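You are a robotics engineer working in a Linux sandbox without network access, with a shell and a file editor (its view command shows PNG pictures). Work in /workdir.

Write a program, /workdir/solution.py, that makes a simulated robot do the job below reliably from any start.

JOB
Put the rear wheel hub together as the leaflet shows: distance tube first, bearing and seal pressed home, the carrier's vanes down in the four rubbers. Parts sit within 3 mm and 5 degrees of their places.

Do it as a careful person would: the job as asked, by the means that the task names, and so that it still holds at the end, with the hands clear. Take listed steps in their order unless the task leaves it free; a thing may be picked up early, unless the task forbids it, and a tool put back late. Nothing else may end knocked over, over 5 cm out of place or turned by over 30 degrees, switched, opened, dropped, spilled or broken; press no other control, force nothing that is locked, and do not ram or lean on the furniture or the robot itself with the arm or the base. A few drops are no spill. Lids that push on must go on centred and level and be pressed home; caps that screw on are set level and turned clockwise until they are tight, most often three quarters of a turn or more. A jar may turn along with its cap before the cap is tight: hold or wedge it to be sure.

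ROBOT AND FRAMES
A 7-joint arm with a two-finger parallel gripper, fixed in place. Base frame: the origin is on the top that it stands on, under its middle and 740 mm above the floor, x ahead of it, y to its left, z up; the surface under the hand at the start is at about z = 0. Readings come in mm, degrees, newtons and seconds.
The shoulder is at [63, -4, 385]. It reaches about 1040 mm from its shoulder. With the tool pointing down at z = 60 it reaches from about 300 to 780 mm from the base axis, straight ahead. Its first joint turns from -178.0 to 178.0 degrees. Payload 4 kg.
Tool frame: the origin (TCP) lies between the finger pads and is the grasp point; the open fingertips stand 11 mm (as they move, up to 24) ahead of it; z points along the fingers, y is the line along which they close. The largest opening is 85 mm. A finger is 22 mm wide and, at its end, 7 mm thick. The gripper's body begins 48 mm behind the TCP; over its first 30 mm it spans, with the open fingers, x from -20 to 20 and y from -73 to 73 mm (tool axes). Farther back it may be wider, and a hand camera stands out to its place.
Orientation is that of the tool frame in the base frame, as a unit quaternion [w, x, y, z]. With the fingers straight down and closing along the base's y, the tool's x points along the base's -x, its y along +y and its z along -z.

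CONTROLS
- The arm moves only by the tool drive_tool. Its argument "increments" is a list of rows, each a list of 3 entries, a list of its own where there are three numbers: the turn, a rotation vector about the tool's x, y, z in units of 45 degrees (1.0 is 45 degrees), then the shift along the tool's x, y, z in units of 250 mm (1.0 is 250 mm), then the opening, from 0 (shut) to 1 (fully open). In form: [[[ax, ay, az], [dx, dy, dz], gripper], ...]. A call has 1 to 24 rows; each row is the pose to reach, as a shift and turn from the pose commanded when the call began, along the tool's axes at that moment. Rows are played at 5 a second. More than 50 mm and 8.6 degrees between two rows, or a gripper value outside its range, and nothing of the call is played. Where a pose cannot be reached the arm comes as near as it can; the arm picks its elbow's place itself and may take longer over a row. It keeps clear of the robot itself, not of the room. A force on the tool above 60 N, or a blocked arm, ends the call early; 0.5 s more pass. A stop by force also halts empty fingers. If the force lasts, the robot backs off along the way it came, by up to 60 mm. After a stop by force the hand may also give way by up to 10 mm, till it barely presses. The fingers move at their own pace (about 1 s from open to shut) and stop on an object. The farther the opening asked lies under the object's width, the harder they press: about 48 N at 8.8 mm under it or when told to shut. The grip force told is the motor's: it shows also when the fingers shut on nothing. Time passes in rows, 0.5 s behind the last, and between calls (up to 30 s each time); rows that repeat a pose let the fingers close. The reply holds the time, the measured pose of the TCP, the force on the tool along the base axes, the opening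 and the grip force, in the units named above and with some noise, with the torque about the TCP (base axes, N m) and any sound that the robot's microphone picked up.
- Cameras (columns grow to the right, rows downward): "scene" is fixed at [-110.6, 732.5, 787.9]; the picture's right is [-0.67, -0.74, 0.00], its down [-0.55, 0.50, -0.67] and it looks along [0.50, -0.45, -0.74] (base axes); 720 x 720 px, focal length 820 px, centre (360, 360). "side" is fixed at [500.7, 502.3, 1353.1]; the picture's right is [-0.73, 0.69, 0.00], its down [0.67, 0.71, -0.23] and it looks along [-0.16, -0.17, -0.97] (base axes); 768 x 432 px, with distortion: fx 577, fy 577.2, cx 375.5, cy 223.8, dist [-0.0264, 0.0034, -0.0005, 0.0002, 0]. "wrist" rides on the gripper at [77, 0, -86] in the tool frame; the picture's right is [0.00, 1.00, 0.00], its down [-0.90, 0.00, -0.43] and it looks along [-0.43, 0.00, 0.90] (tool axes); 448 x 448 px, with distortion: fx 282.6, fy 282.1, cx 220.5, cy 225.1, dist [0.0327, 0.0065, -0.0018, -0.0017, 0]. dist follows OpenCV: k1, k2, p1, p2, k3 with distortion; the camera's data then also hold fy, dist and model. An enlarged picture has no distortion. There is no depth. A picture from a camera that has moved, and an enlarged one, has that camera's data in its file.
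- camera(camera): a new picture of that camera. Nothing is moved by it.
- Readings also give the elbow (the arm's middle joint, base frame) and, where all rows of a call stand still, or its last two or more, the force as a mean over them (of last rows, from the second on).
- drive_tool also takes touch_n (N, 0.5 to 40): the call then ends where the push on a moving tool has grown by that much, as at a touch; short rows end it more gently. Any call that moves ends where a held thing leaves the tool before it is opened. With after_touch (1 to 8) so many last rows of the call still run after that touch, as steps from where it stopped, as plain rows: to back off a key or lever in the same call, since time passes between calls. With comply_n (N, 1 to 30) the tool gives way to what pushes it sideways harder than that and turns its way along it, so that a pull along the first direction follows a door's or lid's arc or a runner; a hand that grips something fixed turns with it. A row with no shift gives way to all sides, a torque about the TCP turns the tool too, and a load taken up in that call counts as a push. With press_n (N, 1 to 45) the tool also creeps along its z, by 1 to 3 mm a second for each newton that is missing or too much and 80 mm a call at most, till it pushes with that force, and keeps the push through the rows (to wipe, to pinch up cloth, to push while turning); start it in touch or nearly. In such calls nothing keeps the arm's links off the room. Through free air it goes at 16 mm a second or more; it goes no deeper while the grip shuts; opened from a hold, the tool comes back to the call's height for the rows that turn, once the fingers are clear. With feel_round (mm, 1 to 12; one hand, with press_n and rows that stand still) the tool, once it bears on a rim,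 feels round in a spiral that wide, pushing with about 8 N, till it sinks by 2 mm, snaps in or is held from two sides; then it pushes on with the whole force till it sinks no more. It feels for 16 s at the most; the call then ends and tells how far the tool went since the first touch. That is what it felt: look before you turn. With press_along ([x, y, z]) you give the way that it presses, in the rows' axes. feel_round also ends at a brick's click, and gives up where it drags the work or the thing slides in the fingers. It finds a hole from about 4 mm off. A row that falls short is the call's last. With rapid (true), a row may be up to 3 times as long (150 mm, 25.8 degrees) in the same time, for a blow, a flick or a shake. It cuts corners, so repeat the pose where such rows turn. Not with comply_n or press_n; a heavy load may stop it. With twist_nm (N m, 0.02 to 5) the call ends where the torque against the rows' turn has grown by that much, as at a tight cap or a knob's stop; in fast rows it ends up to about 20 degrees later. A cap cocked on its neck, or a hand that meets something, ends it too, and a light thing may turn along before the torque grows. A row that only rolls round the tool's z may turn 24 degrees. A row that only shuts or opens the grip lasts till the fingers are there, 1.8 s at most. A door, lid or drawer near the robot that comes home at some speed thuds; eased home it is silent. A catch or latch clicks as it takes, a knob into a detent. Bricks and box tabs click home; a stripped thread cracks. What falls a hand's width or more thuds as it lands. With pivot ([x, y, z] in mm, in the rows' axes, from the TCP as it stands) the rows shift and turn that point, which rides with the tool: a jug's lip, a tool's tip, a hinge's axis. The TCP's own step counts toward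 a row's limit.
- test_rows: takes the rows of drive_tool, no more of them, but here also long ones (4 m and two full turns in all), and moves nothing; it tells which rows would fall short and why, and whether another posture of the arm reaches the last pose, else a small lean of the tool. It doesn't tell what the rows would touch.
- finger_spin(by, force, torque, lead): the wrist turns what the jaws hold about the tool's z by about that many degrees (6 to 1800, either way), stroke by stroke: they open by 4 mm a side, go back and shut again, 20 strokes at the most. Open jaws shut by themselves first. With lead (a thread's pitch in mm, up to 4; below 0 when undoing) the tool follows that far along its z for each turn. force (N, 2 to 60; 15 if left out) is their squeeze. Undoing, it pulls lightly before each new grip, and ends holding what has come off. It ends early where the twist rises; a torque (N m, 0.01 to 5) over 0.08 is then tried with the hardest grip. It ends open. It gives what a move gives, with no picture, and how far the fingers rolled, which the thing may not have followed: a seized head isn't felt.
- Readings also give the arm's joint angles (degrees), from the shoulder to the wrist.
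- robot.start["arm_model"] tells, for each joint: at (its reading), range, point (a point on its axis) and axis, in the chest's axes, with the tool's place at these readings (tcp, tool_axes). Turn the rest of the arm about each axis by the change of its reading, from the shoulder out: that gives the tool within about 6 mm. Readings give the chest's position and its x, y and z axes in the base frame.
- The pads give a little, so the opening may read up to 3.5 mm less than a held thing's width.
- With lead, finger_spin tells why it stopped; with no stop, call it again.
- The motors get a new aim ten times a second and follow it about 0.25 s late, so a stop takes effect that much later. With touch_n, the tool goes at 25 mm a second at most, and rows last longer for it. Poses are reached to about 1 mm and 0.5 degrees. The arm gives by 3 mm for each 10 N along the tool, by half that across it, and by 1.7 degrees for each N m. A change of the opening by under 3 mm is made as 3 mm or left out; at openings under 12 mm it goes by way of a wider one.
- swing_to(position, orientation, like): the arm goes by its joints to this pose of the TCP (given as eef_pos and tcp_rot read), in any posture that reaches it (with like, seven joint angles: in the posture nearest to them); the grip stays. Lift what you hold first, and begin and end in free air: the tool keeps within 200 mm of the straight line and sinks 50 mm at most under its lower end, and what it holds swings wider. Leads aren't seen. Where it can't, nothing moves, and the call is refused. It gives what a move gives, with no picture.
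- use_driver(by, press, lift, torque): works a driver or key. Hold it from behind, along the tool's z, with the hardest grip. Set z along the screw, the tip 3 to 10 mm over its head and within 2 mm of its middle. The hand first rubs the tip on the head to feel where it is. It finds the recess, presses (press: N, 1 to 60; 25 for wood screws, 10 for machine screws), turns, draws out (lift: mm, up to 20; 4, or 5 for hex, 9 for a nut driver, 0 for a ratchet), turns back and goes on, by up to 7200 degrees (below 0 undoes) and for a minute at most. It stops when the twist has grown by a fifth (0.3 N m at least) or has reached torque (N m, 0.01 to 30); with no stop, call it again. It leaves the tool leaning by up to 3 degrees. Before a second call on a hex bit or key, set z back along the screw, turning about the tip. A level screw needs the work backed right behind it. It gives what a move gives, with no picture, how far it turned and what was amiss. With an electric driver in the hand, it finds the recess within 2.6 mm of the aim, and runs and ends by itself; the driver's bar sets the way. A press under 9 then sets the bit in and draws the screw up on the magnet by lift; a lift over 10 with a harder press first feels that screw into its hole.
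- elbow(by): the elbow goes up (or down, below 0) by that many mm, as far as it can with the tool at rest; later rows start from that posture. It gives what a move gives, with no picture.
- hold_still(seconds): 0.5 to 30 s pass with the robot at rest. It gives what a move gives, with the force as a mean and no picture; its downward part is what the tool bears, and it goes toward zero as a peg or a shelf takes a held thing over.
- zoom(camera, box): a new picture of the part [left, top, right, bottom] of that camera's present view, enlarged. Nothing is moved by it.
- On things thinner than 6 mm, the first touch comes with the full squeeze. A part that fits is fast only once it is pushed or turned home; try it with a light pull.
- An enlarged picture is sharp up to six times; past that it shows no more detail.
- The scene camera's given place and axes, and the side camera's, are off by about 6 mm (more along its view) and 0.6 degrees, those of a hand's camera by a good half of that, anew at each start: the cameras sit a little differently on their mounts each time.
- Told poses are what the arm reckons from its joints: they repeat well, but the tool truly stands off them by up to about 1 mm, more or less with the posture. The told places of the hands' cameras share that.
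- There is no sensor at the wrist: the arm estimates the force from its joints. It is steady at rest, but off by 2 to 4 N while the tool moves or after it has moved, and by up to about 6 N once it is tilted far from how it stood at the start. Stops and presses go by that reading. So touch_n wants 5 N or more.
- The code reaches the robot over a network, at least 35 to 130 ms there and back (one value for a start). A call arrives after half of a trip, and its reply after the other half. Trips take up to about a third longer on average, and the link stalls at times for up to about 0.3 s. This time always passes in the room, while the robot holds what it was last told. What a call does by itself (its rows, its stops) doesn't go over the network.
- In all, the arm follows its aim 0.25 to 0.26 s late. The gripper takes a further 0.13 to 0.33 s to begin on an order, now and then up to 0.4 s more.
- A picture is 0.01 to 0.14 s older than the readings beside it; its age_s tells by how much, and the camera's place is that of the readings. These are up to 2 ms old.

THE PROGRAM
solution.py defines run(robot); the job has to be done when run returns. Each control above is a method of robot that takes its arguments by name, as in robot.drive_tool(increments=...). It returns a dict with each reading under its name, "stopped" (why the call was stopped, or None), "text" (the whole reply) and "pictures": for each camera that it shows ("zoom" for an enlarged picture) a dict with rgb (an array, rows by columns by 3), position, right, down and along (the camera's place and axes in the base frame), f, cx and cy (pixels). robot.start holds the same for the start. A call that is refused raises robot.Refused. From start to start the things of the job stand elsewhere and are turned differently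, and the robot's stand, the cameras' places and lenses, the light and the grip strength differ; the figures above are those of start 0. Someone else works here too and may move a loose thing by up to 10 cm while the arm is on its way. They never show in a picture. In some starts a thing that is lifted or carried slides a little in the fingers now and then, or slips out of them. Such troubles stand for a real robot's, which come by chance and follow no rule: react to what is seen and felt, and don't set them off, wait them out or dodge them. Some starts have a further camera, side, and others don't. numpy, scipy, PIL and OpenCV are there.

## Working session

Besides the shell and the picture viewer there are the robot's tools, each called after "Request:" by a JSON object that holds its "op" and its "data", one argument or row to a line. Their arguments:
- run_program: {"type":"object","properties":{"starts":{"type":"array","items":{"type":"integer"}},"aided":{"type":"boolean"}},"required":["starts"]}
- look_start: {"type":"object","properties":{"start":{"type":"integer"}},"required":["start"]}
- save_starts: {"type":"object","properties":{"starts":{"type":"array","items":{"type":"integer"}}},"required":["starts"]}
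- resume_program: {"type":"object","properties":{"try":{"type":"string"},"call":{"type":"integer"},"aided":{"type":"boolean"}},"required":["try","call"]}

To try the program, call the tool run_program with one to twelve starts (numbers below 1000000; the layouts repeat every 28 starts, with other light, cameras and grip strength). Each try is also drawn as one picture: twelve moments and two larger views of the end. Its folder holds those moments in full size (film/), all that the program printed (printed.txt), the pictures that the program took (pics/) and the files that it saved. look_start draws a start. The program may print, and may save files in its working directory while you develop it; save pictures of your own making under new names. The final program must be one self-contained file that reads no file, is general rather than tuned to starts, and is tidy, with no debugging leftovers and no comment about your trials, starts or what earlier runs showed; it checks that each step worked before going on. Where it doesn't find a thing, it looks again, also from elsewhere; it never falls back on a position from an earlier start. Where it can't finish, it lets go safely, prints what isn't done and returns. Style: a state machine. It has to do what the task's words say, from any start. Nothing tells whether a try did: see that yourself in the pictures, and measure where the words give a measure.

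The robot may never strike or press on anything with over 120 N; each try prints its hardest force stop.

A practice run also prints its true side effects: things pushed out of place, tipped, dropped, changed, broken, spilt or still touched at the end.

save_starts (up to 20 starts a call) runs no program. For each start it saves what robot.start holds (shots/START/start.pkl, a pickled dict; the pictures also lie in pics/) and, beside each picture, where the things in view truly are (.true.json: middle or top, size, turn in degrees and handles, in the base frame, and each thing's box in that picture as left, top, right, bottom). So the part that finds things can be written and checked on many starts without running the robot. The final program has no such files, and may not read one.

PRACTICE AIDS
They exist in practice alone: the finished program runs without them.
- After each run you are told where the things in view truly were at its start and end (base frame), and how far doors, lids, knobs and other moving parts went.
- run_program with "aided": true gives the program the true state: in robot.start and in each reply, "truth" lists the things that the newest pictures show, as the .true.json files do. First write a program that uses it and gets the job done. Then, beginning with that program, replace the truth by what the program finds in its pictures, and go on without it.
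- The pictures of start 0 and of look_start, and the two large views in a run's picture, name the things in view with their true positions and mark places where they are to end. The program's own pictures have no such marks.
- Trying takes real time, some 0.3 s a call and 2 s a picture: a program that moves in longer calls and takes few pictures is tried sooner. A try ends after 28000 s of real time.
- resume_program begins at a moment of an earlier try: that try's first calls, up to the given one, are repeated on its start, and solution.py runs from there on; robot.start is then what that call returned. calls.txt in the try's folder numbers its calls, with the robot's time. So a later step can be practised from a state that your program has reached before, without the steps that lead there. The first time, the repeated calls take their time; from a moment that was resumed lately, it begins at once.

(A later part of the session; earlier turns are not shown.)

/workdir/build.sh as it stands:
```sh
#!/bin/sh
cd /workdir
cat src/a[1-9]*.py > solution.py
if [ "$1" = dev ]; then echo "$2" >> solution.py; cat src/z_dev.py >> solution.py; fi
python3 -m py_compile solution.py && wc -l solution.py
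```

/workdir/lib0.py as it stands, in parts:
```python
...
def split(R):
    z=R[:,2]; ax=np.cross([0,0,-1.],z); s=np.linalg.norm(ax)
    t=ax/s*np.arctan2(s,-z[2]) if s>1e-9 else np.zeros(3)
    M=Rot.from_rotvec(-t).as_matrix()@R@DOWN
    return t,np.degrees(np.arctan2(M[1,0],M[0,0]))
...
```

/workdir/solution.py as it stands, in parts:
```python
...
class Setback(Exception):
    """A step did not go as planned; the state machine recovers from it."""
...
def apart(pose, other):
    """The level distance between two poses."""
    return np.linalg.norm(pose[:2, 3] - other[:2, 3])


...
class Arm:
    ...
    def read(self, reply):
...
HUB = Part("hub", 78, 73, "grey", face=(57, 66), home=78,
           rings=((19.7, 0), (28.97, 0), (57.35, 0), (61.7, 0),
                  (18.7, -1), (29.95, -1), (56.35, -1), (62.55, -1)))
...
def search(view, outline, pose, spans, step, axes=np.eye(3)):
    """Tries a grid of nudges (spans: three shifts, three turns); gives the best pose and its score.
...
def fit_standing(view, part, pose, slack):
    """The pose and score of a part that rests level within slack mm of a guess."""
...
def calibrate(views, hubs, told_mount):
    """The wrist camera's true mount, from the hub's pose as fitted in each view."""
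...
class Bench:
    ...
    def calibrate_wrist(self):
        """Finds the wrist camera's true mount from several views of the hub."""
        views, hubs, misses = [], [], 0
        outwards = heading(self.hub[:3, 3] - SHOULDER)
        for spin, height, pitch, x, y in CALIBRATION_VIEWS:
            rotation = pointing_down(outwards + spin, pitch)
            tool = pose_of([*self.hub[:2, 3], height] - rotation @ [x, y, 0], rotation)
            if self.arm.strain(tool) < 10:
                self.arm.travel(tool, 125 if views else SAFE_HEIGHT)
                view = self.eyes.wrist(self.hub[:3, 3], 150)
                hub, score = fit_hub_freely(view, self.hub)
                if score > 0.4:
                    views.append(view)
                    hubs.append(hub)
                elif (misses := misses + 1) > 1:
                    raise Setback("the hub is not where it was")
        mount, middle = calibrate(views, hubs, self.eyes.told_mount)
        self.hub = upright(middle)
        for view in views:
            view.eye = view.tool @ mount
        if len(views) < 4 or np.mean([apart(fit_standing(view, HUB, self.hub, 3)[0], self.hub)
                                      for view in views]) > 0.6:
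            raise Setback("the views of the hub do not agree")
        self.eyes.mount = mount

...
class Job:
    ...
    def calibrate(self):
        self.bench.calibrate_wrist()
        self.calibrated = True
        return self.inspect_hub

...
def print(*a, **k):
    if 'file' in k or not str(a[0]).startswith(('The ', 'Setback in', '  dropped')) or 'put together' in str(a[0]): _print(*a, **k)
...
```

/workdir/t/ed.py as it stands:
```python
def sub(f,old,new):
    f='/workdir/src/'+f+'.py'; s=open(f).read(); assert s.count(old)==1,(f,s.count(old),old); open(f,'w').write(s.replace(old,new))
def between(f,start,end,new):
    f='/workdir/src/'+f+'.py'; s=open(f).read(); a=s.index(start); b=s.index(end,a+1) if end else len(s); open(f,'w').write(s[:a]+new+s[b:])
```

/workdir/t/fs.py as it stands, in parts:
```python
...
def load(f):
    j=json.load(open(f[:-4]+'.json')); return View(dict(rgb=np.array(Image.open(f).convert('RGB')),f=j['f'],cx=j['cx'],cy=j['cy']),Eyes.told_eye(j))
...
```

```bash
cd /workdir && python3 - <<'E'
import glob,re,numpy as np
o={}
for f in sorted(glob.glob('runs/0[345]*_start*/log.txt')):
    n=int(re.search(r'start(\d+)',f).group(1))%28
    m=re.search(r'fit_standing hub \[\s*([-\d.]+)\s+([-\d.]+)',open(f).read())
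    if m: o.setdefault(n,set()).add(int(round(np.hypot(float(m.group(1))-60,float(m.group(2))),-1)))
print(sorted(o.items()))
E
cp -r src src_bak9
python3 - <<'E'
exec(open('/workdir/t/ed.py').read())
sub('a8_bench','''        mount, middle = calibrate(views, hubs, self.eyes.told_mount)
''','''        if len(views) < 4:
            raise Setback("the hand cannot look at the hub from enough sides")
        mount, middle = calibrate(views, hubs, self.eyes.told_mount)
''')
sub('a8_bench','''        if len(views) < 4 or np.mean([apart(fit_standing(view, HUB, self.hub, 3)[0], self.hub)
                                      for view in views]) > 0.6:
''','''        errors = [apart(fit_standing(view, HUB, self.hub, 3)[0], self.hub) for view in views]
        if np.mean(errors) > 0.6:
''')
E
./build.sh && awk 'length>100{print FILENAME": "FNR}' src/a*.py; python3 /tmp/unused.py; grep -n "truth\|open(\|pickle\|DEV" solution.py
```

```text
[(0, {330}), (1, {470}), (2, {420, 500}), (3, {470}), (4, {450, 460}), (5, {440}), (6, {430}), (7, {410, 420}), (8, {480}), (9, {470, 390}), (10, {450, 460}), (11, {400, 340}), (12, {450, 500}), (13, {460}), (14, {380}), (15, {380}), (16, {460}), (17, {420}), (18, {500}), (19, {420}), (20, {450}), (21, {410}), (22, {410}), (23, {450}), (24, {390}), (25, {360}), (26, {500}), (27, {450})]
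1892 solution.py
unused ['__init__', '_']
undefined ['trouble']
929:    def is_open(part, pose):
942:                  if is_open(part, pose)]
944:            if is_open(part, pose):
```

Request:
{"op": "run_program", "data": {
  "starts": [210,211,212,213,214,215,216,217,218,219,220,221]
}}

```text
start 210: the program ran to its end; ended at 637 s after 452 calls; force stops 0; side effects: none; picture: runs/054_start210/film.png
truly, at the start (base frame, mm): rear wheel hub middle [402.0, -166.0, 39.0], turned 172.0 degrees; long distance tube middle [548.0, -184.0, 28.0], turned 69.0 degrees; sprocket carrier middle [223.0, -173.0, 27.0], turned -176.0 degrees; gold axle collar middle [621.0, -19.0, 13.0], turned -155.0 degrees; black damper rubber middle [540.0, 24.0, 14.0], turned -105.0 degrees; black damper rubber middle [699.0, 22.0, 14.0], turned -92.0 degrees; black damper rubber middle [700.0, -161.0, 14.0], turned 115.0 degrees; black damper rubber middle [568.0, -116.0, 14.0], turned -132.0 degrees; wheel bearing middle [354.0, 38.0, 6.0], turned -10.0 degrees; brown dust seal middle [248.0, 34.0, 5.0], turned -15.0 degrees
truly, at the end (base frame, mm): rear wheel hub middle [402.0, -166.0, 39.0], turned 172.0 degrees; long distance tube middle [402.0, -165.0, 42.0], turned 52.0 degrees; sprocket carrier middle [402.0, -166.0, 93.0], turned 172.0 degrees; gold axle collar middle [403.0, -165.0, 123.0], turned -179.0 degrees; black damper rubber middle [442.0, -171.0, 72.0], turned -7.0 degrees; black damper rubber middle [363.0, -160.0, 72.0], turned 171.0 degrees; black damper rubber middle [408.0, -126.0, 72.0], turned 82.0 degrees; black damper rubber middle [397.0, -206.0, 72.0], turned -98.0 degrees; wheel bearing middle [402.0, -166.0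, 76.0], turned -32.0 degrees; brown dust seal middle [402.0, -166.0, 120.0], turned -81.0 degrees; leaflet middle [412.0, -437.0, 133.0], turned -178.0 degrees
The distance tube is in its place.
The bearing is in its place.
The rubber is in its place.
The rubber is in its place.
The rubber is in its place.
The rubber is in its place.
The sprocket carrier is in its place.
The dust seal is in its place.
The collar is in its place.
The hub is put together.

start 211: the program ran to its end; ended at 636 s after 444 calls; force stops 0; side effects: none; picture: runs/054_start211/film.png
truly, at the start (base frame, mm): rear wheel hub middle [422.0, 116.0, 39.0], turned 171.0 degrees; long distance tube middle [624.0, 159.0, 28.0], turned 7.0 degrees; sprocket carrier middle [601.0, 323.0, 27.0], turned 135.0 degrees; gold axle collar middle [540.0, 41.0, 13.0], turned 155.0 degrees; black damper rubber middle [421.0, -163.0, 14.0], turned 138.0 degrees; black damper rubber middle [308.0, -20.0, 14.0], turned -13.0 degrees; black damper rubber middle [499.0, -34.0, 14.0], turned 109.0 degrees; black damper rubber middle [318.0, -131.0, 14.0], turned 154.0 degrees; wheel bearing middle [601.0, 100.0, 6.0], turned -48.0 degrees; brown dust seal middle [740.0, 231.0, 5.0], turned -103.0 degrees; leaflet middle [302.0, 360.0, 133.0], turned 43.0 degrees
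truly, at the end (base frame, mm): rear wheel hub middle [422.0, 116.0, 39.0], turned 171.0 degrees; long distance tube middle [422.0, 116.0, 42.0], turned 8.0 degrees; sprocket carrier middle [423.0, 117.0, 93.0], turned 81.0 degrees; gold axle collar middle [423.0, 117.0, 123.0], turned 176.0 degrees; black damper rubber middle [382.0, 123.0, 72.0], turned 170.0 degrees; black damper rubber middle [416.0, 76.0, 72.0], turned -99.0 degrees; black damper rubber middle [429.0, 156.0, 72.0], turned 81.0 degrees; black damper rubber middle [462.0, 110.0, 72.0], turned -9.0 degrees; wheel bearing middle [422.0, 116.0, 76.0], turned -44.0 degrees; brown dust seal middle [423.0, 117.0, 120.0], turned -135.0 degrees; leaflet middle [302.0, 360.0, 133.0], turned 43.0 degrees
The distance tube is in its place.
The bearing is in its place.
The rubber is in its place.
The rubber is in its place.
The rubber is in its place.
The rubber is in its place.
The sprocket carrier is in its place.
The dust seal is in its place.
The collar is in its place.
The hub is put together.

start 212: the program ran to its end; ended at 635 s after 473 calls; force stops 0; side effects: none; picture: runs/054_start212/film.png
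truly, at the start (base frame, mm): rear wheel hub middle [505.0, 121.0, 39.0], turned -142.0 degrees; long distance tube middle [652.0, 145.0, 28.0], turned -24.0 degrees; sprocket carrier middle [641.0, 338.0, 27.0], turned 123.0 degrees; gold axle collar middle [382.0, 68.0, 13.0], turned 3.0 degrees; black damper rubber middle [427.0, -13.0, 14.0], turned -62.0 degrees; black damper rubber middle [371.0, -113.0, 14.0], turned -34.0 degrees; black damper rubber middle [283.0, -221.0, 14.0], turned 9.0 degrees; black damper rubber middle [318.0, 18.0, 14.0], turned 158.0 degrees; wheel bearing middle [679.0, 50.0, 6.0], turned -143.0 degrees; brown dust seal middle [603.0, 195.0, 5.0], turned -26.0 degrees; leaflet middle [284.0, 398.0, 133.0], turned 35.0 degrees
truly, at the end (base frame, mm): rear wheel hub middle [505.0, 121.0, 39.0], turned -142.0 degrees; long distance tube middle [505.0, 121.0, 42.0], turned -2.0 degrees; sprocket carrier middle [505.0, 121.0, 93.0], turned 128.0 degrees; gold axle collar middle [505.0, 122.0, 123.0], turned 26.0 degrees; black damper rubber middle [530.0, 89.0, 72.0], turned -51.0 degrees; black damper rubber middle [474.0, 96.0, 72.0], turned -142.0 degrees; black damper rubber middle [537.0, 146.0, 72.0], turned 37.0 degrees; black damper rubber middle [481.0, 153.0, 72.0], turned 128.0 degrees; wheel bearing middle [505.0, 121.0, 76.0], turned -134.0 degrees; brown dust seal middle [505.0, 121.0, 120.0], turned -38.0 degrees; leaflet middle [284.0, 398.0, 133.0], turned 35.0 degrees
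The distance tube is in its place.
The bearing is in its place.
The rubber is in its place.
The rubber is in its place.
The rubber is in its place.
The rubber is in its place.
The sprocket carrier is in its place.
The dust seal is in its place.
The collar is in its place.
The hub is put together.

start 213: the program ran to its end; ended at 658 s after 476 calls; force stops 0; side effects: none; picture: runs/054_start213/film.png
truly, at the start (base frame, mm): rear wheel hub middle [435.0, 189.0, 39.0], turned 47.0 degrees; long distance tube middle [358.0, -24.0, 28.0], turned 136.0 degrees; sprocket carrier middle [612.0, 392.0, 27.0], turned 147.0 degrees; gold axle collar middle [518.0, -19.0, 13.0], turned -114.0 degrees; black damper rubber middle [293.0, 137.0, 14.0], turned 60.0 degrees; black damper rubber middle [324.0, 48.0, 14.0], turned -38.0 degrees; black damper rubber middle [579.0, 116.0, 14.0], turned -169.0 degrees; black damper rubber middle [419.0, 15.0, 14.0], turned -84.0 degrees; wheel bearing middle [510.0, 74.0, 6.0], turned -50.0 degrees; brown dust seal middle [679.0, 207.0, 5.0], turned 106.0 degrees; white guide shoe middle [117.0, -230.0, 9.0], turned 135.0 degrees; white guide shoe middle [82.0, -266.0, 9.0], turned 135.0 degrees
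truly, at the end (base frame, mm): rear wheel hub middle [435.0, 189.0, 39.0], turned 47.0 degrees; long distance tube middle [436.0, 189.0, 42.0], turned 169.0 degrees; sprocket carrier middle [436.0, 189.0, 93.0], turned 136.0 degrees; gold axle collar middle [436.0, 190.0, 123.0], turned -83.0 degrees; black damper rubber middle [406.0, 217.0, 72.0], turned 136.0 degrees; black damper rubber middle [408.0, 160.0, 72.0], turned -133.0 degrees; black damper rubber middle [465.0, 162.0, 72.0], turned -43.0 degrees; black damper rubber middle [463.0, 219.0, 72.0], turned 47.0 degrees; wheel bearing middle [435.0, 189.0, 76.0], turned 27.0 degrees; brown dust seal middle [436.0, 189.0, 120.0], turned 122.0 degrees; leaflet middle [272.0, 370.0, 133.0], turned 50.0 degrees
The distance tube is in its place.
Setback in carry: it is not in the fingers.
Setback in approach: it is no longer where it was.
The bearing could not be taken off the hub.
The bearing is in its place.
The rubber is in its place.
The rubber is in its place.
The rubber is in its place.
The rubber is in its place.
The sprocket carrier is in its place.
The dust seal is in its place.
The collar is in its place.
The hub is put together.

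start 214: the program ran to its end; ended at 661 s after 495 calls; force stops 0; side effects: none; picture: runs/054_start214/film.png
truly, at the start (base frame, mm): rear wheel hub middle [488.0, -261.0, 39.0], turned 166.0 degrees; long distance tube middle [340.0, -280.0, 28.0], turned -50.0 degrees; sprocket carrier middle [716.0, -280.0, 27.0], turned -71.0 degrees; gold axle collar middle [411.0, -120.0, 13.0], turned -152.0 degrees; black damper rubber middle [500.0, -412.0, 14.0], turned 158.0 degrees; black damper rubber middle [236.0, -302.0, 14.0], turned 16.0 degrees; black damper rubber middle [306.0, -173.0, 14.0], turned -1.0 degrees; black damper rubber middle [160.0, -210.0, 14.0], turned -161.0 degrees; wheel bearing middle [724.0, -414.0, 6.0], turned -97.0 degrees; brown dust seal middle [537.0, -133.0, 5.0], turned -19.0 degrees; leaflet middle [442.0, 47.0, 133.0], turned -6.0 degrees
truly, at the end (base frame, mm): rear wheel hub middle [561.0, -256.0, 39.0], turned 166.0 degrees; long distance tube middle [561.0, -255.0, 42.0], turned -38.0 degrees; sprocket carrier middle [561.0, -256.0, 93.0], turned -104.0 degrees; gold axle collar middle [561.0, -256.0, 123.0], turned -164.0 degrees; black damper rubber middle [552.0, -295.0, 72.0], turned -104.0 degrees; black damper rubber middle [600.0, -266.0, 72.0], turned -15.0 degrees; black damper rubber middle [571.0, -217.0, 72.0], turned 76.0 degrees; black damper rubber middle [522.0, -246.0, 72.0], turned 166.0 degrees; wheel bearing middle [561.0, -256.0, 76.0], turned -121.0 degrees; brown dust seal middle [561.0, -256.0, 120.0], turned -120.0 degrees; leaflet middle [442.0, 47.0, 133.0], turned -6.0 degrees
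Setback in calibrate: the hub is not where it was.
The distance tube is in its place.
The bearing is in its place.
The rubber is in its place.
The rubber is in its place.
The rubber is in its place.
The rubber is in its place.
The sprocket carrier is in its place.
The dust seal is in its place.
The collar is in its place.
The hub is put together.

start 215: the program ran to its end; ended at 849 s after 603 calls; force stops 0; side effects: none; picture: runs/054_start215/film.png
truly, at the start (base frame, mm): rear wheel hub middle [159.0, 407.0, 39.0], turned 89.0 degrees; long distance tube middle [274.0, 326.0, 28.0], turned 178.0 degrees; sprocket carrier middle [159.0, 585.0, 27.0], turned -178.0 degrees; gold axle collar middle [349.0, 405.0, 13.0], turned 38.0 degrees; black damper rubber middle [293.0, 238.0, 14.0], turned -42.0 degrees; black damper rubber middle [193.0, 24.0, 14.0], turned 94.0 degrees; black damper rubber middle [119.0, 238.0, 14.0], turned 88.0 degrees; black damper rubber middle [183.0, 159.0, 14.0], turned -121.0 degrees; wheel bearing middle [289.0, 544.0, 6.0], turned -91.0 degrees; brown dust seal middle [196.0, 765.0, 5.0], turned -80.0 degrees; leaflet middle [-83.0, 485.0, 133.0], turned 104.0 degrees
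truly, at the end (base frame, mm): rear wheel hub middle [159.0, 407.0, 39.0], turned 89.0 degrees; long distance tube middle [159.0, 406.0, 42.0], turned -163.0 degrees; sprocket carrier middle [159.0, 407.0, 93.0], turned 178.0 degrees; gold axle collar middle [159.0, 407.0, 123.0], turned 52.0 degrees; black damper rubber middle [158.0, 367.0, 72.0], turned -91.0 degrees; black damper rubber middle [119.0, 409.0, 72.0], turned 178.0 degrees; black damper rubber middle [199.0, 407.0, 72.0], turned -1.0 degrees; black damper rubber middle [160.0, 448.0, 72.0], turned 89.0 degrees; wheel bearing middle [159.0, 407.0, 76.0], turned -92.0 degrees; brown dust seal middle [159.0, 407.0, 120.0], turned -77.0 degrees; leaflet middle [-83.0, 485.0, 133.0], turned 104.0 degrees
The distance tube is in its place.
The bearing is in its place.
The rubber is in its place.
The rubber is in its place.
The rubber is in its place.
The rubber is in its place.
The sprocket carrier is in its place.
Setback in plan_parking: a move was stopped in row 2: the arm was blocked (arm near the robot's body); the commanded pose is now the measured one.
Setback in inspect_hub: a move was stopped in row 5: the arm was blocked (forearm on the robot's body); the commanded pose is now the measured one.
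Setback in inspect_hub: a move was stopped in row 1: the arm was blocked (arm near the robot's body); the commanded pose is now the measured one.
Setback in inspect_hub: a move was stopped in row 3: the arm was blocked (forearm on the robot's body); the commanded pose is now the measured one.
Setback in find_part: a move was stopped in row 3: the arm was blocked (arm near the robot's body); the commanded pose is now the measured one.
The dust seal is in its place.
The collar is in its place.
The hub is put together.

start 216: the program ran to its end; ended at 605 s after 447 calls; force stops 0; side effects: none; picture: runs/054_start216/film.png
truly, at the start (base frame, mm): rear wheel hub middle [457.0, 202.0, 39.0], turned 144.0 degrees; long distance tube middle [812.0, 361.0, 28.0], turned -26.0 degrees; sprocket carrier middle [595.0, 343.0, 27.0], turned 53.0 degrees; gold axle collar middle [425.0, 13.0, 13.0], turned 17.0 degrees; black damper rubber middle [413.0, -68.0, 14.0], turned 74.0 degrees; black damper rubber middle [315.0, 42.0, 14.0], turned 59.0 degrees; black damper rubber middle [273.0, -115.0, 14.0], turned 94.0 degrees; black damper rubber middle [173.0, 49.0, 14.0], turned -66.0 degrees; wheel bearing middle [723.0, 187.0, 6.0], turned -5.0 degrees; brown dust seal middle [592.0, 160.0, 5.0], turned -111.0 degrees; leaflet middle [275.0, 402.0, 133.0], turned 36.0 degrees
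truly, at the end (base frame, mm): rear wheel hub middle [457.0, 202.0, 39.0], turned 144.0 degrees; long distance tube middle [456.0, 203.0, 42.0], turned -3.0 degrees; sprocket carrier middle [457.0, 203.0, 93.0], turned 54.0 degrees; gold axle collar middle [457.0, 203.0, 123.0], turned 41.0 degrees; black damper rubber middle [481.0, 235.0, 72.0], turned 54.0 degrees; black damper rubber middle [425.0, 226.0, 72.0], turned 144.0 degrees; black damper rubber middle [433.0, 170.0, 72.0], turned -126.0 degrees; black damper rubber middle [490.0, 179.0, 72.0], turned -36.0 degrees; wheel bearing middle [457.0, 202.0, 76.0], turned 2.0 degrees; brown dust seal middle [457.0, 203.0, 120.0], turned -97.0 degrees; leaflet middle [275.0, 402.0, 133.0], turned 36.0 degrees
The distance tube is in its place.
The bearing is in its place.
The rubber is in its place.
The rubber is in its place.
The rubber is in its place.
The rubber is in its place.
The sprocket carrier is in its place.
The dust seal is in its place.
The collar is in its place.
The hub is put together.

start 217: the program ran to its end; ended at 1019 s after 706 calls; force stops 0; side effects: none; picture: runs/054_start217/film.png
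truly, at the start (base frame, mm): rear wheel hub middle [377.0, -258.0, 39.0], turned -8.0 degrees; long distance tube middle [449.0, -84.0, 28.0], turned 109.0 degrees; sprocket carrier middle [616.0, -181.0, 27.0], turned 34.0 degrees; gold axle collar middle [81.0, -223.0, 13.0], turned 57.0 degrees; black damper rubber middle [208.0, -184.0, 14.0], turned -112.0 degrees; black damper rubber middle [76.0, -162.0, 14.0], turned -90.0 degrees; black damper rubber middle [183.0, -306.0, 14.0], turned -153.0 degrees; black damper rubber middle [330.0, -125.0, 14.0], turned 51.0 degrees; wheel bearing middle [674.0, -351.0, 6.0], turned 50.0 degrees; brown dust seal middle [551.0, -369.0, 5.0], turned 172.0 degrees; leaflet middle [442.0, 61.0, 133.0], turned -5.0 degrees
truly, at the end (base frame, mm): rear wheel hub middle [377.0, -258.0, 39.0], turned -8.0 degrees; long distance tube middle [377.0, -258.0, 42.0], turned 152.0 degrees; sprocket carrier middle [377.0, -259.0, 93.0], turned -8.0 degrees; gold axle collar middle [377.0, -259.0, 123.0], turned 108.0 degrees; black damper rubber middle [372.0, -298.0, 72.0], turned -98.0 degrees; black damper rubber middle [337.0, -253.0, 72.0], turned 172.0 degrees; black damper rubber middle [417.0, -264.0, 72.0], turned -7.0 degrees; black damper rubber middle [383.0, -218.0, 72.0], turned 82.0 degrees; wheel bearing middle [377.0, -258.0, 76.0], turned 43.0 degrees; brown dust seal middle [377.0, -259.0, 120.0], turned -136.0 degrees; leaflet middle [442.0, 61.0, 133.0], turned -5.0 degrees
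The distance tube is in its place.
The bearing is in its place.
The rubber is in its place.
The rubber is in its place.
The rubber is in its place.
The rubber is in its place.
The sprocket carrier is in its place.
Setback in carry: it is not in the fingers.
Setback in park: it is not in the fingers.
Setback in park: it is not in the fingers.
Setback in park: it is not in the fingers.
Setback in align: it is not in the fingers.
The dust seal is in its place.
The collar is in its place.
The hub is put together.

start 218: the program ran to its end; ended at 1070 s after 759 calls; force stops 0; side effects: none; picture: runs/054_start218/film.png
truly, at the start (base frame, mm): rear wheel hub middle [430.0, 178.0, 39.0], turned 44.0 degrees; long distance tube middle [395.0, -105.0, 28.0], turned 135.0 degrees; sprocket carrier middle [571.0, 318.0, 27.0], turned 65.0 degrees; gold axle collar middle [197.0, 112.0, 13.0], turned -44.0 degrees; black damper rubber middle [526.0, 108.0, 14.0], turned -65.0 degrees; black damper rubber middle [285.0, 83.0, 14.0], turned 61.0 degrees; black damper rubber middle [254.0, 185.0, 14.0], turned -73.0 degrees; black damper rubber middle [228.0, -1.0, 14.0], turned 88.0 degrees; wheel bearing middle [431.0, 21.0, 6.0], turned -125.0 degrees; brown dust seal middle [733.0, 286.0, 5.0], turned 150.0 degrees
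truly, at the end (base frame, mm): rear wheel hub middle [430.0, 178.0, 39.0], turned 44.0 degrees; long distance tube middle [429.0, 178.0, 42.0], turned 171.0 degrees; sprocket carrier middle [571.0, 318.0, 27.0], turned 65.0 degrees; gold axle collar middle [197.0, 112.0, 13.0], turned -44.0 degrees; black damper rubber middle [401.0, 150.0, 72.0], turned -135.0 degrees; black damper rubber middle [402.0, 207.0, 72.0], turned 133.0 degrees; black damper rubber middle [458.0, 149.0, 72.0], turned -46.0 degrees; black damper rubber middle [353.0, 113.0, 16.0], turned -6.0 degrees; wheel bearing middle [430.0, 178.0, 76.0], turned -96.0 degrees; brown dust seal middle [733.0, 286.0, 5.0], turned 150.0 degrees; leaflet middle [277.0, 421.0, 133.0], turned 44.0 degrees
The distance tube is in its place.
The bearing is in its place.
Setback in approach: it is no longer where it was.
The rubber is in its place.
Setback in align: it is not in the fingers.
The rubber is in its place.
The rubber is in its place.
The rubber is nowhere to be seen.
The rubber is nowhere to be seen.
The rubber is nowhere to be seen.
Not done: rubber, sprocket carrier, dust seal, collar.

start 219: the program ran to its end; ended at 665 s after 485 calls; force stops 0; side effects: none; picture: runs/054_start219/film.png
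truly, at the start (base frame, mm): rear wheel hub middle [474.0, -172.0, 39.0], turned -157.0 degrees; long distance tube middle [336.0, -274.0, 28.0], turned -178.0 degrees; sprocket carrier middle [764.0, -164.0, 27.0], turned -154.0 degrees; gold axle collar middle [151.0, -370.0, 13.0], turned -66.0 degrees; black damper rubber middle [262.0, -313.0, 14.0], turned -94.0 degrees; black damper rubber middle [86.0, -195.0, 14.0], turned -9.0 degrees; black damper rubber middle [292.0, -118.0, 14.0], turned -74.0 degrees; black damper rubber middle [244.0, -207.0, 14.0], turned -174.0 degrees; wheel bearing middle [721.0, -395.0, 6.0], turned 177.0 degrees; brown dust seal middle [449.0, -339.0, 5.0], turned -154.0 degrees
truly, at the end (base frame, mm): rear wheel hub middle [478.0, -176.0, 39.0], turned -156.0 degrees; long distance tube middle [478.0, -177.0, 42.0], turned 160.0 degrees; sprocket carrier middle [479.0, -176.0, 93.0], turned -156.0 degrees; gold axle collar middle [479.0, -176.0, 123.0], turned -13.0 degrees; black damper rubber middle [515.0, -160.0, 72.0], turned 23.0 degrees; black damper rubber middle [462.0, -139.0, 72.0], turned 113.0 degrees; black damper rubber middle [441.0, -192.0, 72.0], turned -156.0 degrees; black damper rubber middle [494.0, -213.0, 72.0], turned -67.0 degrees; wheel bearing middle [478.0, -176.0, 76.0], turned -174.0 degrees; brown dust seal middle [479.0, -176.0, 120.0], turned -135.0 degrees; leaflet middle [402.0, 54.0, 133.0], turned 4.0 degrees
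The distance tube is in its place.
The bearing is in its place.
The rubber is in its place.
The rubber is in its place.
The rubber is in its place.
The rubber is in its place.
The sprocket carrier is in its place.
The dust seal is in its place.
The collar is in its place.
The hub is put together.

start 220: the program ran to its end; ended at 642 s after 465 calls; force stops 0; side effects: none; picture: runs/054_start220/film.png
truly, at the start (base frame, mm): rear wheel hub middle [427.0, 117.0, 39.0], turned -9.0 degrees; long distance tube middle [779.0, 303.0, 28.0], turned -46.0 degrees; sprocket carrier middle [636.0, 450.0, 27.0], turned -62.0 degrees; gold axle collar middle [333.0, -27.0, 13.0], turned 14.0 degrees; black damper rubber middle [384.0, -79.0, 14.0], turned 85.0 degrees; black damper rubber middle [503.0, -17.0, 14.0], turned 128.0 degrees; black damper rubber middle [667.0, 129.0, 14.0], turned -81.0 degrees; black damper rubber middle [263.0, 14.0, 14.0], turned -98.0 degrees; wheel bearing middle [585.0, 23.0, 6.0], turned -113.0 degrees; brown dust seal middle [621.0, 244.0, 5.0], turned 124.0 degrees; leaflet middle [266.0, 295.0, 133.0], turned 50.0 degrees
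truly, at the end (base frame, mm): rear wheel hub middle [427.0, 117.0, 39.0], turned -9.0 degrees; long distance tube middle [427.0, 118.0, 42.0], turned -60.0 degrees; sprocket carrier middle [428.0, 118.0, 93.0], turned -99.0 degrees; gold axle collar middle [428.0, 118.0, 123.0], turned 36.0 degrees; black damper rubber middle [387.0, 123.0, 72.0], turned 171.0 degrees; black damper rubber middle [433.0, 157.0, 72.0], turned 81.0 degrees; black damper rubber middle [467.0, 112.0, 72.0], turned -8.0 degrees; black damper rubber middle [421.0, 77.0, 72.0], turned -98.0 degrees; wheel bearing middle [427.0, 117.0, 76.0], turned -16.0 degrees; brown dust seal middle [428.0, 118.0, 120.0], turned 112.0 degrees; leaflet middle [266.0, 295.0, 133.0], turned 50.0 degrees
The distance tube is in its place.
Setback in approach: it is no longer where it was.
The bearing is in its place.
The rubber is in its place.
The rubber is in its place.
The rubber is in its place.
The rubber is in its place.
The sprocket carrier is in its place.
The dust seal is in its place.
The collar is in its place.
The hub is put together.

start 221: the program ran to its end; ended at 626 s after 433 calls; force stops 0; side effects: none; picture: runs/054_start221/film.png
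truly, at the start (base frame, mm): rear wheel hub middle [372.0, -187.0, 39.0], turned -132.0 degrees; long distance tube middle [813.0, -374.0, 28.0], turned 151.0 degrees; sprocket carrier middle [760.0, -212.0, 27.0], turned 0.0 degrees; gold axle collar middle [511.0, -129.0, 13.0], turned -54.0 degrees; black damper rubber middle [569.0, -276.0, 14.0], turned -31.0 degrees; black damper rubber middle [424.0, -368.0, 14.0], turned 137.0 degrees; black damper rubber middle [168.0, -215.0, 14.0], turned -8.0 degrees; black damper rubber middle [324.0, -374.0, 14.0], turned 137.0 degrees; wheel bearing middle [629.0, -162.0, 6.0], turned -167.0 degrees; brown dust seal middle [559.0, -354.0, 5.0], turned 155.0 degrees; leaflet middle [371.0, 59.0, 133.0], turned -5.0 degrees
truly, at the end (base frame, mm): rear wheel hub middle [372.0, -187.0, 39.0], turned -132.0 degrees; long distance tube middle [372.0, -186.0, 42.0], turned -60.0 degrees; sprocket carrier middle [373.0, -187.0, 93.0], turned 47.0 degrees; gold axle collar middle [372.0, -186.0, 123.0], turned -67.0 degrees; black damper rubber middle [345.0, -217.0, 72.0], turned -132.0 degrees; black damper rubber middle [402.0, -214.0, 72.0], turned -41.0 degrees; black damper rubber middle [399.0, -157.0, 72.0], turned 47.0 degrees; black damper rubber middle [342.0, -160.0, 72.0], turned 137.0 degrees; wheel bearing middle [372.0, -187.0, 76.0], turned 150.0 degrees; brown dust seal middle [373.0, -187.0, 120.0], turned 153.0 degrees; leaflet middle [371.0, 59.0, 133.0], turned -5.0 degrees
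The distance tube is in its place.
The bearing is in its place.
The rubber is in its place.
The rubber is in its place.
The rubber is in its place.
The rubber is in its place.
Setback in approach: it is no longer where it was.
The sprocket carrier is in its place.
The dust seal is in its place.
The collar is in its place.
The hub is put together.
```

```bash
cd /workdir; ls runs/054_start215; grep -n "blocked" runs/054_start215/calls.txt | head; wc -l runs/054_start215/calls.txt; head -5 runs/054_start215/calls.txt | cut -c1-300; sed -n 455,500p runs/054_start215/calls.txt | cut -c1-260
```

```text
calls.txt
film
film.png
pics
printed.txt
solution.py
603 runs/054_start215/calls.txt
1 0.1 s camera
2 0.1 s camera
3 0.2 s zoom
4 3.6 s drive_tool
5 3.6 s zoom
455 655.1 s drive_tool
456 655.2 s zoom
457 655.6 s zoom
458 657.5 s drive_tool
459 657.5 s zoom
460 659.8 s drive_tool
461 659.8 s zoom
462 661.0 s drive_tool
463 662.1 s drive_tool
464 663.3 s drive_tool
465 665.4 s drive_tool
466 666.6 s drive_tool
467 667.7 s drive_tool
468 668.7 s drive_tool
469 669.4 s drive_tool
470 670.5 s drive_tool
471 671.7 s drive_tool
472 672.7 s drive_tool
473 673.8 s drive_tool
474 675.0 s drive_tool
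475 675.9 s drive_tool
476 677.1 s drive_tool
477 677.1 s zoom
478 678.3 s drive_tool
479 679.5 s drive_tool
480 680.6 s drive_tool
481 683.6 s drive_tool
482 683.6 s zoom
483 686.3 s drive_tool
484 686.4 s zoom
485 689.1 s drive_tool
486 689.2 s zoom
487 690.2 s zoom
488 690.3 s zoom
489 691.5 s zoom
490 693.2 s zoom
491 694.6 s zoom
492 698.1 s drive_tool
493 698.2 s zoom
494 698.6 s zoom
495 700.6 s drive_tool
496 700.6 s zoom
497 702.9 s drive_tool
498 702.9 s zoom
499 704.9 s drive_tool
500 705.0 s zoom
```

View /workdir/runs/054_start218/film.png

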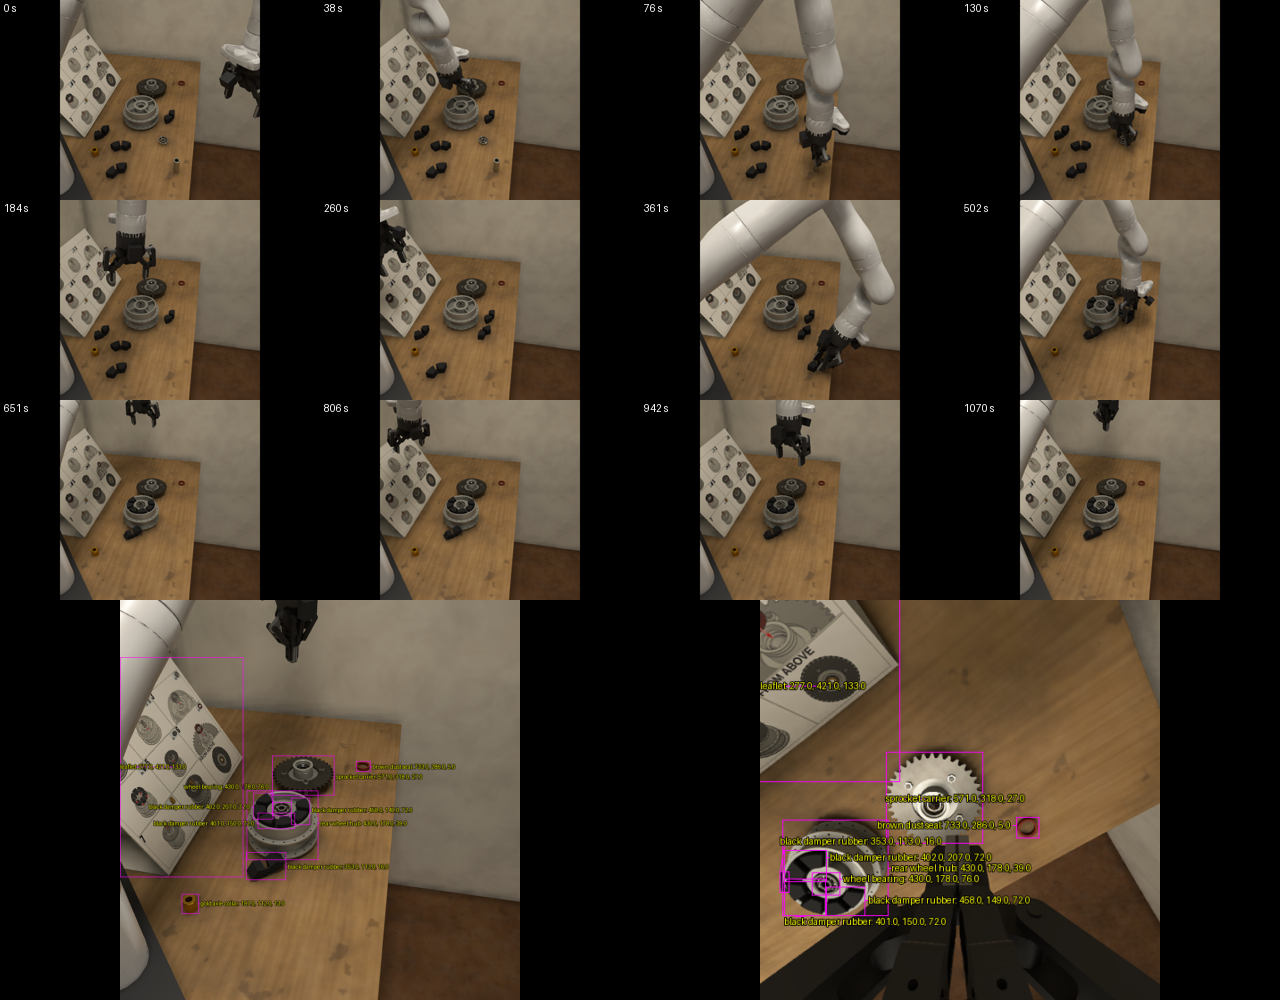

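View /workdir/runs/054_start215/film.png

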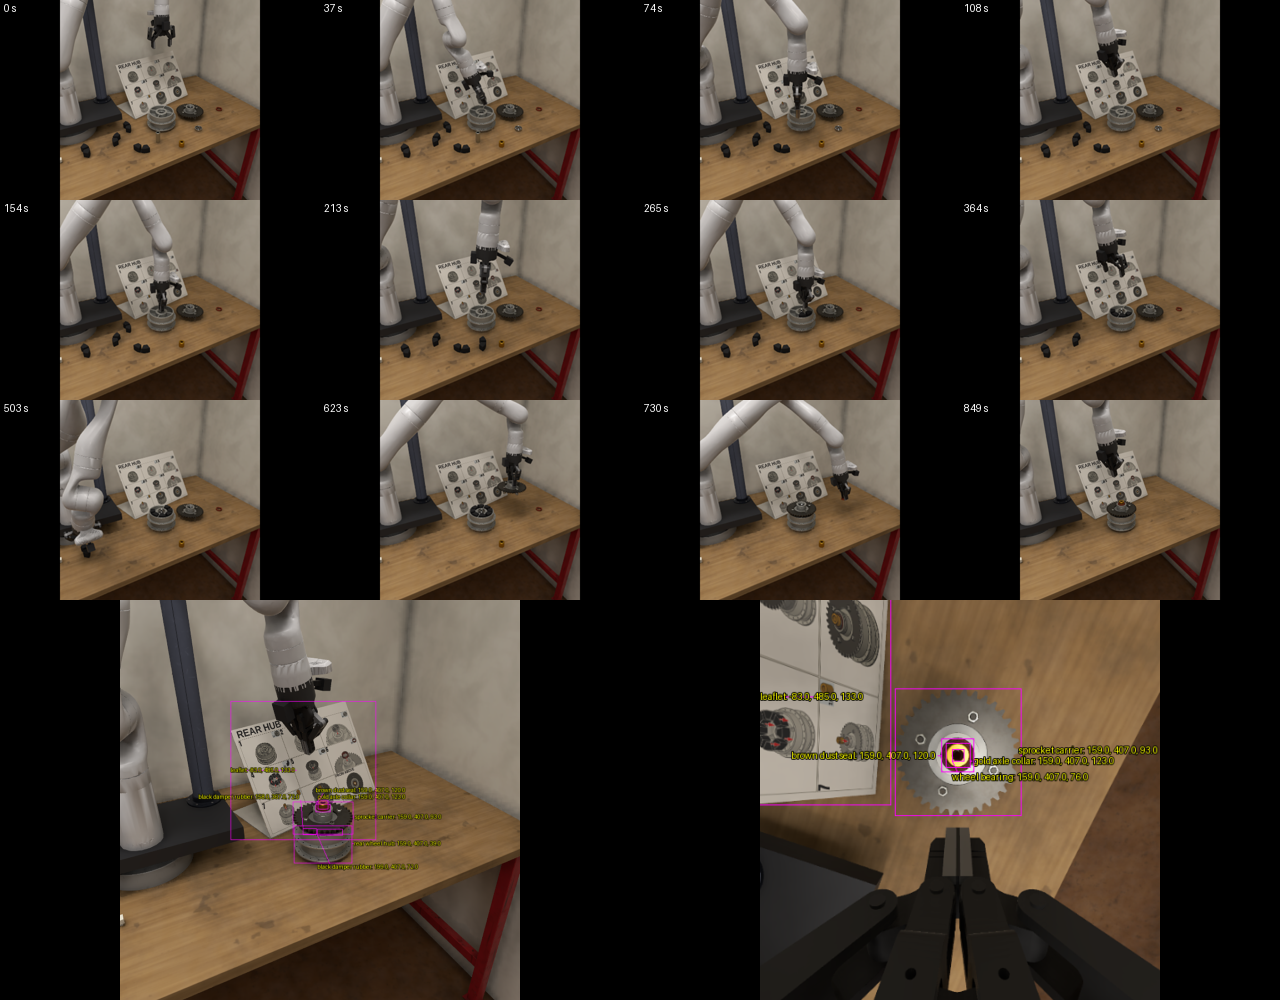

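```bash
cd /workdir && ls runs/054_start215/pics | wc -l; ls runs/054_start215/pics | tail -4; python3 - <<'E'
import json,glob,numpy as np
fs=sorted(glob.glob('runs/054_start215/pics/*.json'))
fs=[f for f in fs if 'true' not in f]
for f in fs[-42:-18]:
    d=json.load(open(f)); print(f.split('/')[-1], {k:(np.round(v,2).tolist() if not isinstance(v,str) else v) for k,v in d.items() if k in('position','along','down','time_s','camera','clock')})
print(d.keys())
E
ls runs/054_start218/pics | wc -l
```

```text
286
643_zoom.json
643_zoom.png
657_zoom.json
657_zoom.png
476_zoom.json {'position': [174.1, 657.3, 164.1], 'down': [-0.2, -0.88, 0.43], 'along': [-0.09, -0.42, -0.9]}
484_zoom.json {'position': [173.8, 658.4, 290.2], 'down': [-0.2, -0.88, 0.43], 'along': [-0.09, -0.42, -0.9]}
487_zoom.json {'position': [159.8, 417.3, 252.9], 'down': [-0.25, -0.86, 0.44], 'along': [-0.12, -0.42, -0.9]}
489_zoom.json {'position': [178.9, 479.3, 241.4], 'down': [-0.26, -0.86, 0.43], 'along': [-0.12, -0.42, -0.9]}
503_zoom.json {'position': [156.3, 408.2, 401.7], 'down': [0.36, -0.92, 0.18], 'along': [0.07, -0.17, -0.98]}
505_zoom.json {'position': [170.6, 569.9, 414.4], 'down': [-0.19, -0.95, -0.25], 'along': [0.05, 0.24, -0.97]}
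506_zoom.json {'position': [170.3, 569.8, 414.0], 'down': [-0.18, -0.95, -0.25], 'along': [0.05, 0.24, -0.97]}
509_zoom.json {'position': [195.8, 767.9, 409.4], 'down': [-0.18, -0.98, 0.01], 'along': [-0.0, -0.01, -1.0]}
511_zoom.json {'position': [173.1, 557.2, 401.9], 'down': [-0.2, -0.96, 0.18], 'along': [-0.04, -0.18, -0.98]}
527_zoom.json {'position': [159.1, 406.9, 400.4], 'down': [-0.74, -0.65, 0.18], 'along': [-0.14, -0.12, -0.98]}
532_zoom.json {'position': [156.6, 408.0, 401.6], 'down': [0.36, -0.92, 0.18], 'along': [0.07, -0.17, -0.98]}
534_zoom.json {'position': [360.1, 627.6, 383.9], 'down': [0.46, -0.78, 0.43], 'along': [0.21, -0.38, -0.9]}
536_zoom.json {'position': [177.7, 492.2, 397.3], 'down': [-0.23, -0.94, 0.27], 'along': [-0.06, -0.26, -0.96]}
537_zoom.json {'position': [911.1, -14.5, 619.5], 'down': [0.43, -0.24, -0.87], 'along': [-0.76, 0.42, -0.49]}
538_zoom.json {'position': [911.1, -14.5, 619.5], 'down': [0.43, -0.24, -0.87], 'along': [-0.76, 0.42, -0.49]}
539_zoom.json {'position': [911.1, -14.5, 619.5], 'down': [0.43, -0.24, -0.87], 'along': [-0.76, 0.42, -0.49]}
540_zoom.json {'position': [911.1, -14.5, 619.5], 'down': [0.43, -0.24, -0.87], 'along': [-0.76, 0.42, -0.49]}
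542_zoom.json {'position': [911.1, -14.5, 619.5], 'down': [0.43, -0.24, -0.87], 'along': [-0.76, 0.42, -0.49]}
544_zoom.json {'position': [170.7, 571.0, 413.5], 'down': [-0.19, -0.95, -0.24], 'along': [0.05, 0.24, -0.97]}
545_zoom.json {'position': [170.6, 570.8, 413.4], 'down': [-0.19, -0.95, -0.24], 'along': [0.05, 0.24, -0.97]}
547_zoom.json {'position': [196.5, 767.4, 408.6], 'down': [-0.18, -0.98, 0.01], 'along': [-0.0, -0.01, -1.0]}
549_zoom.json {'position': [173.1, 557.6, 401.7], 'down': [-0.2, -0.96, 0.18], 'along': [-0.04, -0.18, -0.98]}
551_zoom.json {'position': [156.3, 409.0, 401.7], 'down': [0.36, -0.92, 0.19], 'along': [0.06, -0.18, -0.98]}
554_zoom.json {'position': [207.4, 809.2, 196.2], 'down': [-0.26, -0.95, 0.17], 'along': [-0.04, -0.16, -0.99]}
dict_keys(['position', 'right', 'down', 'along', 'f', 'cx', 'cy', 'age_s'])
780
```

```bash
cd /workdir && grep -c . runs/054_start218/calls.txt; awk '$2>640 && $2<760' runs/054_start218/calls.txt | tr '\n' ';' | sed 's/drive_tool/d/g; s/ s / /g' | cut -c1-1800; echo; ls runs/054_start218/pics | grep png | tr '\n' ' ' | cut -c1-200; cat t/d7.py | head -40
```

```text
759
437 641.2 d;438 641.3 zoom;439 642.6 zoom;440 642.8 zoom;441 644.2 zoom;442 644.8 zoom;443 646.7 zoom;444 647.7 zoom;445 648.9 zoom;446 649.5 zoom;447 651.3 zoom;448 654.8 d;449 656.4 elbow;450 656.6 zoom;451 657.7 zoom;452 657.9 zoom;453 659.3 zoom;454 659.8 zoom;455 661.4 zoom;456 662.3 zoom;457 663.4 zoom;458 664.1 zoom;459 666.1 zoom;460 671.5 d;461 672.8 elbow;462 672.9 zoom;463 677.2 d;464 677.3 zoom;465 678.7 zoom;466 678.9 zoom;467 680.3 zoom;468 681.2 zoom;469 683.0 zoom;470 683.9 zoom;471 685.0 zoom;472 685.9 zoom;473 687.9 zoom;474 690.9 d;475 691.0 zoom;476 694.1 d;477 694.2 zoom;478 695.5 zoom;479 695.7 zoom;480 696.5 zoom;481 697.5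 zoom;482 698.8 zoom;483 699.4 zoom;484 700.3 zoom;485 700.9 zoom;486 701.9 zoom;487 704.0 d;488 704.1 zoom;489 706.1 d;490 706.3 zoom;491 708.9 d;492 709.1 zoom;493 712.1 d;494 712.3 zoom;495 713.6 zoom;496 713.9 zoom;497 715.2 zoom;498 716.0 zoom;499 717.6 zoom;500 718.5 zoom;501 719.7 zoom;502 720.1 zoom;503 721.9 zoom;504 725.0 d;505 725.1 zoom;506 728.9 d;507 729.0 zoom;508 730.3 zoom;509 730.5 zoom;510 731.9 zoom;511 732.6 zoom;512 734.5 zoom;513 735.2 zoom;514 736.4 zoom;515 737.0 zoom;516 738.9 zoom;517 743.0 d;518 743.1 zoom;519 746.0 d;520 749.0 d;521 749.2 zoom;522 750.8 d;523 751.0 zoom;524 751.9 zoom;525 752.2 zoom;526 752.5 zoom;527 755.4 d;528 755.6 zoom;529 758.4 d;530 758.6 zoom;

000_scene.png 000_side.png 000_wrist.png 001_scene.png 002_wrist.png 004_zoom.png 008_zoom.png 013_zoom.png 015_zoom.png 019_zoom.png 021_zoom.png 025_zoom.png 028_zoom.png 031_zoom.png 035_zoom.png 0
import sys,re; sys.path.insert(0,'/workdir/t')
from rv import *
for f in sorted(glob.glob('/workdir/runs/02[345]*/log.txt')):
    L=open(f).read().split('\n'); V=None
    for i,l in enumerate(L):
        if ' bridge ' in l:
            t=l.split()[0]; c=[x for x in L[max(i-5,0):i] if x.split()[0]==t and 'fit_standing rubber' in x]
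            x=max(c,key=lambda x:float(re.search(r' s(-?[\d.]+)',x).group(1)))
            V=V or views(f.split('/')[-2]+'/../'+f.split('/')[-2]) if False else V
            if V is None:
                d=os.path.dirname(f); D={e['n']:e for e in pickle.load(open(d+'/views.pkl','rb'))}; pics=sorted(glob.glob(d+'/pics/*zoom*.png')); V=1
            e=D[int(x.split()[-1][1:])]
            v=View(dict(rgb=np.array(Image.open(pics[e['pic']-3]).convert('RGB')),f=e['f'],cx=e['c'][0]+.5,cy=e['c'][1]+.5),e['eye'],e['tool']); pose=e['pose']
            own,other=(silhouette_of(v,RUBBER_BODIES,p) for p in (pose,pose@twist([0,0,-28,180,0,0])))
            R=[v.logs[cv2.erode(m,np.ones((5,5)))>0] for m in (own&other,own&(1-other),other&(1-own))]
            w=[np.median(r[:,0]-r[:,2]) for r in R]; dd=[np.median(np.exp(r[:,0])-np.exp(r[:,2])) for r in R]
            print(f.split('/')[-2][1:],t,re.search(r'tilt \d+',x).group(0) if 'tilt' in x else '','warm',np.round(w,2),'R-B',np.round(dd),'R',np.round([np.median(r[:,0]) for r in R],1))
```

```bash
cd /workdir && sed -n 492,535p runs/054_start215/calls.txt | tr '\n' ';' | sed 's/drive_tool/d/g; s/ s / /g'; echo; grep -h "blocked" runs/0[2345]*/log.txt | cut -c1-200 | sort | uniq | head -20; grep -l "blocked" runs/0[2345]*/log.txt runs/0[2345]*/printed.txt
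```

```text
492 698.1 d;493 698.2 zoom;494 698.6 zoom;495 700.6 d;496 700.6 zoom;497 702.9 d;498 702.9 zoom;499 704.9 d;500 705.0 zoom;501 708.9 d;502 711.0 d;503 711.1 zoom;504 712.1 d;505 713.0 d;506 714.0 d;507 714.9 d;508 718.5 d;509 718.5 zoom;510 719.6 d;511 720.5 d;512 721.5 d;513 722.4 d;514 724.0 d;515 725.9 d;516 727.1 d;517 728.6 d;518 730.2 d;519 731.1 d;520 735.7 d;521 737.3 d;522 738.4 d;523 741.8 d;524 744.5 d;525 744.5 zoom;526 747.6 d;527 747.7 zoom;528 748.1 zoom;529 749.8 d;530 749.8 zoom;531 751.4 d;532 753.4 d;533 753.4 zoom;534 754.5 d;535 755.4 d;
   0.9    ~ drive_tool heard  stop stopped in row 2: the arm was blocked (arm near the robot's body); the commanded pose is now the measured one w 85.2 [-59.1, 455.9, 290.9]
   0.9 !! SETBACK a move was stopped in row 2: the arm was blocked (arm near the robot's body); the commanded pose is now the measured one
 120.4    ~ drive_tool heard  stop stopped in row 1: the arm was blocked (arm near the robot's body); the commanded pose is now the measured one w 85.3 [167.0, 435.2, 300.3]
 120.4 !! SETBACK a move was stopped in row 1: the arm was blocked (arm near the robot's body); the commanded pose is now the measured one
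 310.8    ~ drive_tool heard  stop stopped in row 24: the arm was blocked (hand on something outside); the commanded pose is now the measured one w 85.3 [252.0, 92.3, 301.2]
 310.8 !! SETBACK a move was stopped in row 24: the arm was blocked (hand on something outside); the commanded pose is now the measured one
 510.0    ~ drive_tool heard  stop stopped in row 23: the arm was blocked; the commanded pose is now the measured one w 85.3 [-223.7, 96.1, 300.5]
 510.0 !! SETBACK a move was stopped in row 23: the arm was blocked; the commanded pose is now the measured one
 515.9    ~ drive_tool heard  stop stopped in row 11: the arm was blocked (forearm on something outside); the commanded pose is now the measured one w 85.3 [-188.3, 100.8, 297.4]
 515.9 !! SETBACK a move was stopped in row 11: the arm was blocked (forearm on something outside); the commanded pose is now the measured one
 521.9    ~ drive_tool heard  stop stopped in row 10: the arm was blocked (hand on something outside); the commanded pose is now the measured one w 85.3 [-155.3, 124.4, 300.1]
 521.9 !! SETBACK a move was stopped in row 10: the arm was blocked (hand on something outside); the commanded pose is now the measured one
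 533.3    ~ drive_tool heard  stop stopped in row 3: the arm was blocked; the commanded pose is now the measured one w 48.1 [772.9, 422.3, 61.7]
 533.3 !! SETBACK a move was stopped in row 3: the arm was blocked; the commanded pose is now the measured one
 535.5    ~ drive_tool heard  stop stopped in row 9: the arm was blocked; the commanded pose is now the measured one w 48.1 [737.2, 401.9, 63.4]
 535.5 !! SETBACK a move was stopped in row 9: the arm was blocked; the commanded pose is now the measured one
runs/020_start7/log.txt
runs/022_start4/log.txt
runs/034_start96/log.txt
runs/047_start47/log.txt
runs/020_start7/printed.txt
runs/021_start7/printed.txt
runs/054_start215/printed.txt
```

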